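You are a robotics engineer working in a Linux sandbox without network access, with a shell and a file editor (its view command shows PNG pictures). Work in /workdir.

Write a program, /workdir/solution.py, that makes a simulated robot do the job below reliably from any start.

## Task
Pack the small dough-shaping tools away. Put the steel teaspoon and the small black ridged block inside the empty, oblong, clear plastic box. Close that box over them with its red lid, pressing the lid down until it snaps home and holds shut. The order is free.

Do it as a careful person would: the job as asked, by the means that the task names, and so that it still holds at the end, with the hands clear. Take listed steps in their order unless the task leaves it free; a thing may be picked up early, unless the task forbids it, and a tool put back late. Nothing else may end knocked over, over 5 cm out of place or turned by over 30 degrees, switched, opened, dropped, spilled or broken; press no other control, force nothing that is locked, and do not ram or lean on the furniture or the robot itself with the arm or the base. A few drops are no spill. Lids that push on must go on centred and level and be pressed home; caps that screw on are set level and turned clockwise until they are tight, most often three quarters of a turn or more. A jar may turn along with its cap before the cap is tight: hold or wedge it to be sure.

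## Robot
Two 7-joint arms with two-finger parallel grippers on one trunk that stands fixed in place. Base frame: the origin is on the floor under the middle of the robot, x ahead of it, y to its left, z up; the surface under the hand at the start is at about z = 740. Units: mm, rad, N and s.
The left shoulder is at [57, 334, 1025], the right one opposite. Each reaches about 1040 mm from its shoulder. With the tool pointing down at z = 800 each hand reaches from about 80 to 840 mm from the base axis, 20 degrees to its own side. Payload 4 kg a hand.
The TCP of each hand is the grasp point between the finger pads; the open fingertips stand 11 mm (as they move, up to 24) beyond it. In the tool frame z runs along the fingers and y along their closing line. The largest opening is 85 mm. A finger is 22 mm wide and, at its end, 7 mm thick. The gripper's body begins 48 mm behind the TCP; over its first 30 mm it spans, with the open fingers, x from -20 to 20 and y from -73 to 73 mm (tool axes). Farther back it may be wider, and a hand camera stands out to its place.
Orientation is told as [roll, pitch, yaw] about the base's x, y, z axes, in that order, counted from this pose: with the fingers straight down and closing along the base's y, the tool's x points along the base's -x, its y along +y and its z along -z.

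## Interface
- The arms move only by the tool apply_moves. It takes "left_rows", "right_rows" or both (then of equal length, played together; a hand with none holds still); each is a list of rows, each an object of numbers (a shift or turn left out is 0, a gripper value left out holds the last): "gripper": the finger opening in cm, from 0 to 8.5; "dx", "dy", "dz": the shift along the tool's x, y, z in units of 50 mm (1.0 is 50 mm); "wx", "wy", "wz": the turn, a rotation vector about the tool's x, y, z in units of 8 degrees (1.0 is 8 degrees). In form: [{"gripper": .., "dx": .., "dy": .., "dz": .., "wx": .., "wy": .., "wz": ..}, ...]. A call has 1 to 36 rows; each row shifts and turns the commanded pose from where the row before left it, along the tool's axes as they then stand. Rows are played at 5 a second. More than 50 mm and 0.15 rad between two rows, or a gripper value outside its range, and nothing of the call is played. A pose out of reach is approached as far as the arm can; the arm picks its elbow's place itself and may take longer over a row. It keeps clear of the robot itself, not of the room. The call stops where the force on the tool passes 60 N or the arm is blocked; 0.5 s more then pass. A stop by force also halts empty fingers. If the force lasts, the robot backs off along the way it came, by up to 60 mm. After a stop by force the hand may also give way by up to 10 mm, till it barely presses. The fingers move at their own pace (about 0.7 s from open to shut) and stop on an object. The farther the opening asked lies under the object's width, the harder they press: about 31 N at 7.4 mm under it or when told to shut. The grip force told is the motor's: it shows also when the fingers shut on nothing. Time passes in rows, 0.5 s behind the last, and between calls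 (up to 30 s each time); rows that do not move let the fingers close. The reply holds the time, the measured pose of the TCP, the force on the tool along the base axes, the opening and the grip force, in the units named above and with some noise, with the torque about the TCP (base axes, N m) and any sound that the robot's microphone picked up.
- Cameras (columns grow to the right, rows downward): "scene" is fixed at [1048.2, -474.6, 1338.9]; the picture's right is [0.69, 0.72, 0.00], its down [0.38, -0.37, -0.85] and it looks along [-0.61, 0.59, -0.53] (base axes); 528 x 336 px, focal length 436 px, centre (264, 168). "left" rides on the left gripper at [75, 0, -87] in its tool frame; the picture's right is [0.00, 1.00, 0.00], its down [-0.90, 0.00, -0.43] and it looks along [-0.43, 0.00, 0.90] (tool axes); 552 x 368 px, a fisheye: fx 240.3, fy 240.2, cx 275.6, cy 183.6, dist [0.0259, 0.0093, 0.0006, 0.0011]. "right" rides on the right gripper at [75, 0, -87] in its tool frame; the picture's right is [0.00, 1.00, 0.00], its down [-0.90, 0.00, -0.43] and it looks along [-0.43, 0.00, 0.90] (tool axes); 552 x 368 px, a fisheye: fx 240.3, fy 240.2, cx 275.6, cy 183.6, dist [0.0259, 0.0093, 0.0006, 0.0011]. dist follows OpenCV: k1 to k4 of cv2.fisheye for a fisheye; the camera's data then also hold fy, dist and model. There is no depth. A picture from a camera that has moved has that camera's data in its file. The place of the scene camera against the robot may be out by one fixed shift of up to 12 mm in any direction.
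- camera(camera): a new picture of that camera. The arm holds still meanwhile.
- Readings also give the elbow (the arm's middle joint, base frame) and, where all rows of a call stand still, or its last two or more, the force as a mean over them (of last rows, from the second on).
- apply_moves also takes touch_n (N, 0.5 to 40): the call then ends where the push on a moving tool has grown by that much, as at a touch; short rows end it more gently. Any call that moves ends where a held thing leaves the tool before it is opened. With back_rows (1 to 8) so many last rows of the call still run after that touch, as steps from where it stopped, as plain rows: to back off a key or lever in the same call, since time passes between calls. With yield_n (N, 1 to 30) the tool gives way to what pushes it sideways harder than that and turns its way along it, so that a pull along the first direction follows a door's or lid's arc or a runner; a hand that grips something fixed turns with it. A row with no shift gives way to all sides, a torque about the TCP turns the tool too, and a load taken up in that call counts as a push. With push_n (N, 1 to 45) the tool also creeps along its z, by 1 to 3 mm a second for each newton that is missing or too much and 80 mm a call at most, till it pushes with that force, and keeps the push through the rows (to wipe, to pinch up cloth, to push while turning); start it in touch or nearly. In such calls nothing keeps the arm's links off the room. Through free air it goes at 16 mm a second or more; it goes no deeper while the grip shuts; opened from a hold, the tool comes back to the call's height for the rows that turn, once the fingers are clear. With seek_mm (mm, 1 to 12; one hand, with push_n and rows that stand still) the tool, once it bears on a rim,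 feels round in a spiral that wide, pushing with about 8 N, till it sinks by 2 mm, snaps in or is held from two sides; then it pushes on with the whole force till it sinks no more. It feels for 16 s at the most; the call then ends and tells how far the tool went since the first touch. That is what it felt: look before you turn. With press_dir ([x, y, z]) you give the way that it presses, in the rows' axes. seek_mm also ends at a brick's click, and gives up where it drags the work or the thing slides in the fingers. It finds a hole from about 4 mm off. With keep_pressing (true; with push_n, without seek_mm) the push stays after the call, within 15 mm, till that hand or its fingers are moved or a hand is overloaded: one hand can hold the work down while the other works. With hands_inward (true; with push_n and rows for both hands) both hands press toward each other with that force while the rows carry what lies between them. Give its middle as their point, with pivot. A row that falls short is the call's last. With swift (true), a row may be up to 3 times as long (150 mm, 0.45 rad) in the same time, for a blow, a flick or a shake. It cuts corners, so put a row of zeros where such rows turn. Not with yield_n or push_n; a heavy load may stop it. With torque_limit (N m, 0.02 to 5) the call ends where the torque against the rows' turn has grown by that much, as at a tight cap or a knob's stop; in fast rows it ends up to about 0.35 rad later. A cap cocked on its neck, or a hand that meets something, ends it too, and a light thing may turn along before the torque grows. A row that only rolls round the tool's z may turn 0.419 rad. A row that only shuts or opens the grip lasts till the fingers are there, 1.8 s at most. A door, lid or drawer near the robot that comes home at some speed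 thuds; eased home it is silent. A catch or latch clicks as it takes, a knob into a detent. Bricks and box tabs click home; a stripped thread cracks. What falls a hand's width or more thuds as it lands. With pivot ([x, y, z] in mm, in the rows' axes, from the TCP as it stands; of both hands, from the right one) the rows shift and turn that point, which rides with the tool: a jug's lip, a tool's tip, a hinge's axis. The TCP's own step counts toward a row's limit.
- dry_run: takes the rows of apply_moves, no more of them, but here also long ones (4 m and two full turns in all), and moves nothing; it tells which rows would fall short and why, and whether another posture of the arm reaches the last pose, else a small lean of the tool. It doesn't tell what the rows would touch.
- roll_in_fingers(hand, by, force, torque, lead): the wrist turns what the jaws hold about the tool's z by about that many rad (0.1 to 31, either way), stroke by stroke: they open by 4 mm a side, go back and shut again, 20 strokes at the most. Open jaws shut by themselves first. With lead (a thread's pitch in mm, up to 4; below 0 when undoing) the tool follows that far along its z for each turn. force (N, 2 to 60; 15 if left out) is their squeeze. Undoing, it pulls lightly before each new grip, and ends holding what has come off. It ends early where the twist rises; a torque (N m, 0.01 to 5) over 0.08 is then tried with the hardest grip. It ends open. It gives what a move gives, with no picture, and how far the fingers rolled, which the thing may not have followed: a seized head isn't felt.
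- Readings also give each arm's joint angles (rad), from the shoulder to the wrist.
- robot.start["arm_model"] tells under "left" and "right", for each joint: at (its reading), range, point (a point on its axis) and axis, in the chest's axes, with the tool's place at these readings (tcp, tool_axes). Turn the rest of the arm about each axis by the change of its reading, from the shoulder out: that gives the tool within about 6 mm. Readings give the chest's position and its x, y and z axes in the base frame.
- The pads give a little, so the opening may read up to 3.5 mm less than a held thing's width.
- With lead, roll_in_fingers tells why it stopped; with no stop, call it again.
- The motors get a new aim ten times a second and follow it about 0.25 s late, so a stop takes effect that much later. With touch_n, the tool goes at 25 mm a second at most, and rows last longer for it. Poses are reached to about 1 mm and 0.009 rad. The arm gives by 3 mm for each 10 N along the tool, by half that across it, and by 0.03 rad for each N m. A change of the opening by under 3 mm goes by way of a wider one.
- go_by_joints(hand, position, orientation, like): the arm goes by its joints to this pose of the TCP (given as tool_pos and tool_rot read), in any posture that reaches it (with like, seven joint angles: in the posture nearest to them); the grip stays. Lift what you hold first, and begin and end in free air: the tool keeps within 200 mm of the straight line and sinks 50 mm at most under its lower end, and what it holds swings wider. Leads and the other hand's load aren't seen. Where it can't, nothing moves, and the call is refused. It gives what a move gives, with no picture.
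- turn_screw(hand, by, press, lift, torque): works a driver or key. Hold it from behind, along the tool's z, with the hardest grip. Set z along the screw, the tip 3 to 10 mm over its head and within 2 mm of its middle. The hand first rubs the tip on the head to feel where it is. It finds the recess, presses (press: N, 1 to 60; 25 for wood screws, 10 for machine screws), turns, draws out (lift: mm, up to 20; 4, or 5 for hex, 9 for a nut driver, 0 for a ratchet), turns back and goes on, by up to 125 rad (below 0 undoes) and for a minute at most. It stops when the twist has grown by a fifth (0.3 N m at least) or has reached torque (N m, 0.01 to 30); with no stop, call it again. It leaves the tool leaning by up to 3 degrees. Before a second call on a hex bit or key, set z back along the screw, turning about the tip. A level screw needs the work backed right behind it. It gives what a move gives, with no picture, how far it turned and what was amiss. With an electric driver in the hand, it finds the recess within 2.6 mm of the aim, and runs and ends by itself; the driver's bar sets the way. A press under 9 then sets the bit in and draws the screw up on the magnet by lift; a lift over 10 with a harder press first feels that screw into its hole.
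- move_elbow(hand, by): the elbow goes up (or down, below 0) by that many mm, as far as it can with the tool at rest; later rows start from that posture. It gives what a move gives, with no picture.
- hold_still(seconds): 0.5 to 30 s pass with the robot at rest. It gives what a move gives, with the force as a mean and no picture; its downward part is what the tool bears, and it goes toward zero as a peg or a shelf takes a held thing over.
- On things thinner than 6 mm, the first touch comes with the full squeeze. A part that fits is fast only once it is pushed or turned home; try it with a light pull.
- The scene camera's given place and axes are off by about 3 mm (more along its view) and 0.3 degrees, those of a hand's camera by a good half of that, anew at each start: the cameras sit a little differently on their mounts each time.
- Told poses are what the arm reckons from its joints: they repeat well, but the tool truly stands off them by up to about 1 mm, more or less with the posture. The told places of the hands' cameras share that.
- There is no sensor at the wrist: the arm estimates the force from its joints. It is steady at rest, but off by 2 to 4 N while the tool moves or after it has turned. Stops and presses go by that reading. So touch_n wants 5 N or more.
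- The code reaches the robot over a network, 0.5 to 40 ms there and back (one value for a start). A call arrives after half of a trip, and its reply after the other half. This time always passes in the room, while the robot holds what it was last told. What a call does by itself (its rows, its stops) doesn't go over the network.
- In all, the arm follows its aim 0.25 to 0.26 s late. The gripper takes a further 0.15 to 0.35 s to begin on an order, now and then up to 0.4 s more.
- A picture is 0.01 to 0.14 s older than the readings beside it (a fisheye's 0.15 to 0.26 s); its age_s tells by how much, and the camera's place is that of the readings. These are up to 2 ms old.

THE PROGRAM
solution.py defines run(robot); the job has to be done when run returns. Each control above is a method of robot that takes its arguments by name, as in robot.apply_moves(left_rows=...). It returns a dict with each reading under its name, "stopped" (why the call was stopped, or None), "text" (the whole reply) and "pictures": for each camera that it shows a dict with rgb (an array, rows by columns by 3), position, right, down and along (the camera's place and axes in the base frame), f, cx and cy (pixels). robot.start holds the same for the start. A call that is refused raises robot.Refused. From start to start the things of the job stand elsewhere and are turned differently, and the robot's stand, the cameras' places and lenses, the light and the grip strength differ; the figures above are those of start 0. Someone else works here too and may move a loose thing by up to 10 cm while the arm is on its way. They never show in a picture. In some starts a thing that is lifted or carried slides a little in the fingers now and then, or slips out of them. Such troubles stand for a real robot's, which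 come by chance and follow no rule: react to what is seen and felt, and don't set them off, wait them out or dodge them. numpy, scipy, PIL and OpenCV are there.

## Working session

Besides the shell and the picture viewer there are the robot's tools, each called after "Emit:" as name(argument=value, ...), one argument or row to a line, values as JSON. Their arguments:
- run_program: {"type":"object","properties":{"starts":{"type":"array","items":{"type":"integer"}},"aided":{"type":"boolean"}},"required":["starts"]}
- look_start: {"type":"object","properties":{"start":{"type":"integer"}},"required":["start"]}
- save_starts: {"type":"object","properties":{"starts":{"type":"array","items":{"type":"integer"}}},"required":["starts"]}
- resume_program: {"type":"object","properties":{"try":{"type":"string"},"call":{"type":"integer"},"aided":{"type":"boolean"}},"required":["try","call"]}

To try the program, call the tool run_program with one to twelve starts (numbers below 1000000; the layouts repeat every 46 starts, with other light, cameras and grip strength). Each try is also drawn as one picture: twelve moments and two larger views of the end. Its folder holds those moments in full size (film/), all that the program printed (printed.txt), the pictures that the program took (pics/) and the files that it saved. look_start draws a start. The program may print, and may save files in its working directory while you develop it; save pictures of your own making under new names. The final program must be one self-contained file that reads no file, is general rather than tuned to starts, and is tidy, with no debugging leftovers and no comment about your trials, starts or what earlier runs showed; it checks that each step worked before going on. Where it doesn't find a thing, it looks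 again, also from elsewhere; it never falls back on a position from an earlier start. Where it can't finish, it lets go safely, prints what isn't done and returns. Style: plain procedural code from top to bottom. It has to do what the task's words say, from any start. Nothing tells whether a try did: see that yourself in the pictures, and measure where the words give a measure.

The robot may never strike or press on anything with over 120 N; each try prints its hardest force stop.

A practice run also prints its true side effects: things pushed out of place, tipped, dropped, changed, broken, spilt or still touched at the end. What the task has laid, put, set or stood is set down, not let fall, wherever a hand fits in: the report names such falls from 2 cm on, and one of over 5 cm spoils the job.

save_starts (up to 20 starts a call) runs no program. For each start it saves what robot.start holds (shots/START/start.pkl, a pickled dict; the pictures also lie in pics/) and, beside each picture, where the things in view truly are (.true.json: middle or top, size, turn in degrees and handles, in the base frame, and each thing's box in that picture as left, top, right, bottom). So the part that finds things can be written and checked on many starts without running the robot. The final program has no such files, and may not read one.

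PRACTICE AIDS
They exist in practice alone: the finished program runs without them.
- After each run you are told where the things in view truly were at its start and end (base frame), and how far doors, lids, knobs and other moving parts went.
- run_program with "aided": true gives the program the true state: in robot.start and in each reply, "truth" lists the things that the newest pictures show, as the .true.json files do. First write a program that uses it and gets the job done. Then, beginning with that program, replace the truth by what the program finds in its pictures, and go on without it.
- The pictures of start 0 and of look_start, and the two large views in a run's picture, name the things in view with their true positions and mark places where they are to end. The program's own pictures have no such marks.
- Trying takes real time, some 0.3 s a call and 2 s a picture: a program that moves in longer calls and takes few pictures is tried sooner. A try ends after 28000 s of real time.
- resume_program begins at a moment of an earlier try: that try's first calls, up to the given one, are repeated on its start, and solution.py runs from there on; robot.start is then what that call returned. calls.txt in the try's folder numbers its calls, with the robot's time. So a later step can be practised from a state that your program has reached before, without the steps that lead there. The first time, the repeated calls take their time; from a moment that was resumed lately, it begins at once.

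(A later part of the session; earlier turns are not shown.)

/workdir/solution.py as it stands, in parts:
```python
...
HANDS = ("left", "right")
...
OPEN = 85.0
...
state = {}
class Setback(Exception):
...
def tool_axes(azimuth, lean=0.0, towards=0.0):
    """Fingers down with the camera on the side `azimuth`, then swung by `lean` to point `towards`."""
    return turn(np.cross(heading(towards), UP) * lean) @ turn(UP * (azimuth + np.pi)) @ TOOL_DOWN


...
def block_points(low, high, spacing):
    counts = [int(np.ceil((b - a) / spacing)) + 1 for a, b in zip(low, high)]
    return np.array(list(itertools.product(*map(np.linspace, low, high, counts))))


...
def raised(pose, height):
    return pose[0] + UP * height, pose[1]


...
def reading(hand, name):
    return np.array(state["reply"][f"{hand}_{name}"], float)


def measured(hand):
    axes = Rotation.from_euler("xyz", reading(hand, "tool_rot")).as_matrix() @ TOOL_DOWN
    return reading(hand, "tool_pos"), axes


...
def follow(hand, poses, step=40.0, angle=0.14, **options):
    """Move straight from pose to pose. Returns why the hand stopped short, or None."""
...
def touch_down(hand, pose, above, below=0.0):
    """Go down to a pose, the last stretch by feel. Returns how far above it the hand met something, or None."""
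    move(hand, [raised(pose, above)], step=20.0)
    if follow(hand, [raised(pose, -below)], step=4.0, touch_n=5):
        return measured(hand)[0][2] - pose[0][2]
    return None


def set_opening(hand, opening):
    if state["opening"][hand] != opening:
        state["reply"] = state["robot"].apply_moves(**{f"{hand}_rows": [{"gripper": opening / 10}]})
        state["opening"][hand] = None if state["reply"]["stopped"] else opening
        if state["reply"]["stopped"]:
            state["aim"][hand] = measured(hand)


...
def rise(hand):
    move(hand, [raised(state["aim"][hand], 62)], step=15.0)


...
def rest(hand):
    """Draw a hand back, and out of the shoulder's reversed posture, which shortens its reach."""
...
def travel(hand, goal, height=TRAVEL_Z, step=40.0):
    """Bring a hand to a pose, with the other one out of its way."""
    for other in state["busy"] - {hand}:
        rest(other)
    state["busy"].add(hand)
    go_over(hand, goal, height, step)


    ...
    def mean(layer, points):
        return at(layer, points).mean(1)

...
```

View /tmp/m.png

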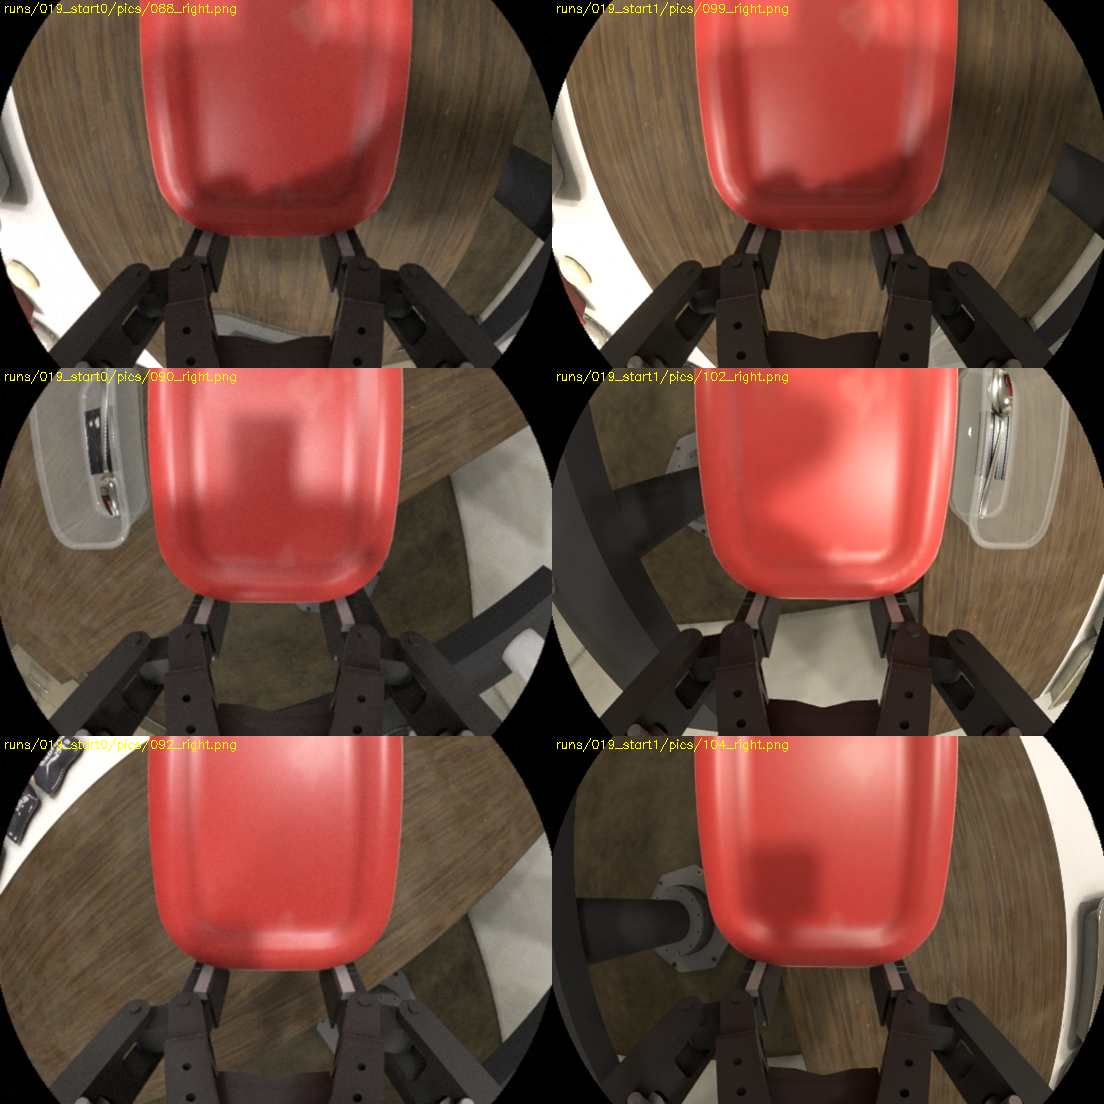

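```bash
cd /workdir && grep -h -i "reach" runs/0{0,1}*/printed.txt | cut -c1-400 | sort | uniq -c | sort -rn | head -5; head -14 runs/018_start1/printed.txt | cut -c1-150
cat > /tmp/probe.py <<'E'

def run(robot):
    np.set_printoptions(precision=1, suppress=True, linewidth=200)
    chest = np.array(robot.start["chest position"])
    state.update({"robot": robot, "reply": robot.start, "things": {}, "held": None, "busy": set(HANDS), "opening": dict.fromkeys(HANDS, OPEN),
                  "shoulder": {hand: chest + robot.start["arm_model"][hand]["point"][1] for hand in HANDS}})
    state["aim"] = {hand: measured(hand) for hand in HANDS}
    for h in HANDS:
        print(h, reading(h,'joint angles')); rest(h); print(h, reading(h,'joint angles'), measured(h)[0])
    P=lambda x:(np.array([x,300.,900]),tool_axes(0.))
    travel('left',P(700))
    for x in (790,700,850,700):
        follow('left',[P(x)]); print(x,measured('left')[0],state['reply']['stopped'],state['reply']['text'][:300] if x>700 else '')
E
cat parts/*.py /tmp/probe.py > solution.py
```

```text
      1 ['left hand out of reach, approached as far as the arm can: row 3 (row 3: joint 1 at its end (1 is at the shoulder); short by 6.0 mm and 0.122 rad)', "left joints allow a turn about the tool's z of: [3.316, -2.618]"]
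      1 ['left hand out of reach, approached as far as the arm can: row 3 (row 3: joint 1 at its end (1 is at the shoulder); short by 4.0 mm and 0.052 rad)', "left joints allow a turn about the tool's z of: [3.491, -2.443]"]
      1 ['left hand out of reach, approached as far as the arm can: row 2 (row 2: joint 1 at its end (1 is at the shoulder); short by 8.0 mm and 0.052 rad)', "left joints allow a turn about the tool's z of: [3.491, -2.443]"]
      1 ['left hand out of reach, approached as far as the arm can: row 13 (row 13: joint 1 at its end (1 is at the shoulder); short by 29.0 mm and 0.017 rad)', "left joints allow a turn about the tool's z of: [3.316, -2.618]"]
      1     travel(hand, within_reach(hand, raised(pose, 70)), step=25.0)
  #14 survey box at [625.3  20.9 801. ] yaw 79 err [2.3 0.9] -0.1 truez 770.0 tilt 0
  #14 survey lid at [ 733.  -218.8  753. ] yaw -90 err [3.  1.2] -0.3 truez 753.0 tilt 3
  #14 survey spoon at [729.9 212.3 747. ] yaw 91 err [1.9 3.3] 1.4 truez 747.0 tilt 0
  #14 survey block at [631.1 251.3 747. ] yaw 80 err [1.1 2.3] 1.9 truez 746.0 tilt 0
  #14 edge 554.0
  #14 plan block ('left', 0.0, 1, 1)
  #16 spot block at [629.9 251.2 747. ] yaw 80 err [-0.1  2.2] 1.5 truez 746.0 tilt 0
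  #20 touch_down None z 760.3 w 80.5
  #21 grip left block 59.8
  #24 spot box at [581.3  -5.7 801. ] yaw 168 err [-41.7 -25.7] 89.3 truez 770.0 tilt 0
  #26 spot box at [623.   21.3 801. ] yaw 79 err [0.  1.3] -0.2 truez 770.0 tilt 0
  #28 spot box at [623.4  21.3 801. ] yaw 79 err [0.4 1.3] -0.2 truez 770.0 tilt 0
      #31 t=65.8 left stop=stopped in row 17 (left hand): the force on the tool changed by as much as was asked; the commanded pose now l [] F=[-0.2, 
  #31 touch_down 0.6807727854402401 z 765.2 w 59.8
```

Emit:
run_program(
  starts=[3],
  aided=true,
)

```text
start 3: the program ran to its end; ended at 29 s after 8 calls; force stops 0; side effects: none; picture: runs/020_start3/film.png
truly, at the start (base frame, mm): teaspoon middle [965.0, 156.0, 747.0], turned 156.0 degrees; food box top [803.0, 85.0, 744.0], turned -66.0 degrees; small ridged block middle [929.0, -10.0, 746.0], turned -98.0 degrees; food box middle [803.0, 85.0, 770.0], turned -66.0 degrees; lid middle [730.0, -170.0, 753.0], turned -90.0 degrees
truly, at the end (base frame, mm): teaspoon middle [965.0, 156.0, 747.0], turned 156.0 degrees; food box top [803.0, 85.0, 744.0], turned -66.0 degrees; small ridged block middle [929.0, -10.0, 746.0], turned -98.0 degrees; food box middle [803.0, 85.0, 770.0], turned -66.0 degrees; lid middle [730.0, -170.0, 753.0], turned -90.0 degrees; salt bag middle [1019.0, 392.0, 756.0], turned -80.0 degrees; salt bag middle [1037.0, 295.0, 756.0], turned -62.0 degrees
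left [ 2.4 -0.8  1.4  1.5  0.8  1.7  2.2]
left [-0.2  0.3 -0.1  1.6  0.   1.2  0.1] [480.5 380.2 999.7]
right [-0.4  0.6 -1.1  1.4  0.5  1.4  2.4]
right [-0.2  0.3 -0.3  1.6  0.1  1.2 -0.1] [ 480.1 -329.8  999.1]
790 [771.2 299.8 898.4] None clock: 23.4
left_tool_pos: [771.2, 299.8, 898.4]
left_tool_rot: [0.0, 0.0, -3.142]
left_contact_force: [-5.1, 3.3, -3.7]
left_moment: [-0.65, -0.63, -0.04]
left_grip_width: 85.1
left_grasp_force: 0.1
left_joint angles: [0.04, 1.312, -0.059, 0.019, 0.059, 1.81, -0.04]
left_elbow: [467.0, 319.1, 1133.
700 [680.6 300.  898.5] None 
850 [773.4 300.3 898.3] None clock: 27.2
left_tool_pos: [773.4, 300.3, 898.3]
left_tool_rot: [-0.003, 0.007, 3.14]
left_contact_force: [-3.6, 4.3, -4.9]
left_moment: [-0.94, -0.32, 0.11]
left_grip_width: 85.1
left_grasp_force: 0.0
left_joint angles: [0.04, 1.306, -0.024, 0.035, 0.028, 1.796, -0.04]
left_elbow: [466.0, 318.9, 11
700 [623.  300.3 897.4] None
```

```bash
cd /workdir && cat > /tmp/probe.py <<'E'

def run(robot):
    np.set_printoptions(precision=1, suppress=True, linewidth=200)
    chest = np.array(robot.start["chest position"])
    state.update({"robot": robot, "reply": robot.start, "things": {}, "held": None, "busy": set(HANDS), "opening": dict.fromkeys(HANDS, OPEN),
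                  "shoulder": {hand: chest + robot.start["arm_model"][hand]["point"][1] for hand in HANDS}})
    state["aim"] = {hand: measured(hand) for hand in HANDS}
    set_opening('left',0.0)
    for lean in (30,40,46,52,58,64):
        R=tool_axes(0.,np.radians(lean),0.)
        c=block_points((-11,-8,24.5),(11,8,24.5),99)@R.T
        low=c[c[:,2]<c[:,2].min()+1].mean(0)
        pose=(np.array([860,430,740.])-low,R)
        travel('left',raised(pose,70))
        h=touch_down('left',pose,50,8)
        print(lean,h,reading('left','contact_force'),reading('left','moment'),reading('left','joint angles'),reading('left','elbow'))
        rise('left')
E
cat parts/*.py /tmp/probe.py > solution.py
```

```text
(no output)
```

Emit:
run_program(
  starts=[18],
  aided=true,
)

```text
start 18: the program ran to its end; ended at 56 s after 26 calls; force stops 0; side effects: none; picture: runs/021_start18/film.png
truly, at the start (base frame, mm): teaspoon middle [828.0, 80.0, 747.0], turned 166.0 degrees; food box top [708.0, -54.0, 744.0], turned 14.0 degrees; small ridged block middle [634.0, 69.0, 746.0], turned 160.0 degrees; food box middle [708.0, -54.0, 770.0], turned 14.0 degrees; lid middle [730.0, -270.0, 753.0], turned -90.0 degrees
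truly, at the end (base frame, mm): teaspoon middle [828.0, 80.0, 747.0], turned 166.0 degrees; food box top [708.0, -54.0, 744.0], turned 14.0 degrees; small ridged block middle [634.0, 69.0, 746.0], turned 160.0 degrees; food box middle [708.0, -54.0, 770.0], turned 14.0 degrees; sugar bag middle [1016.0, 442.0, 766.0], turned -70.0 degrees; salt bag middle [1019.0, 292.0, 756.0], turned -80.0 degrees; salt bag middle [1037.0, 195.0, 756.0], turned -62.0 degrees; egg tub middle [1166.0, 376.0, 768.0], turned -90.0 degrees; lid middle [730.0, -270.0, 753.0], turned -90.0 degrees; cooking oil pouch middle [1223.0, 470.0, 851.0], turned -43.0 degrees
30 -0.2176223927187948 [-0.5 -0.4 -0.1] [0.1 0.1 0. ] [-0.1  1.1  0.1  1.  -0.3  0.5  0.3] [ 438.7  383.  1199. ]
40 -0.03875256296691987 [-0.5  0.4  1.5] [ 0.1  0.1 -0.1] [-0.2  1.1 -0.1  1.2 -0.3  0.1  0.5] [ 424.   418.8 1217. ]
46 -0.13186787997062765 [-1.6  0.3  0. ] [-0.1 -0.1  0.2] [-0.3  1.1 -0.2  1.3 -0.3 -0.1  0.6] [ 417.1  449.  1212.9]
52 -0.2518244351525709 [-0.6 -1.9  1.3] [0.2 0.1 0.2] [-0.4  1.2 -0.4  1.4 -0.2 -0.3  0.6] [ 411.   485.1 1196.3]
58 -0.2115510314341691 [1.3 0.1 0.6] [ 0.  -0.2  0. ] [-0.5  1.2 -0.5  1.5 -0.  -0.5  0.6] [ 407.   516.  1173.1]
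64 -0.02682760562322528 [-1.5  0.2  1.4] [-0.  -0.1  0.2] [-0.5  1.3 -0.5  1.5  0.1 -0.6  0.6] [ 407.   533.9 1148.1]
```

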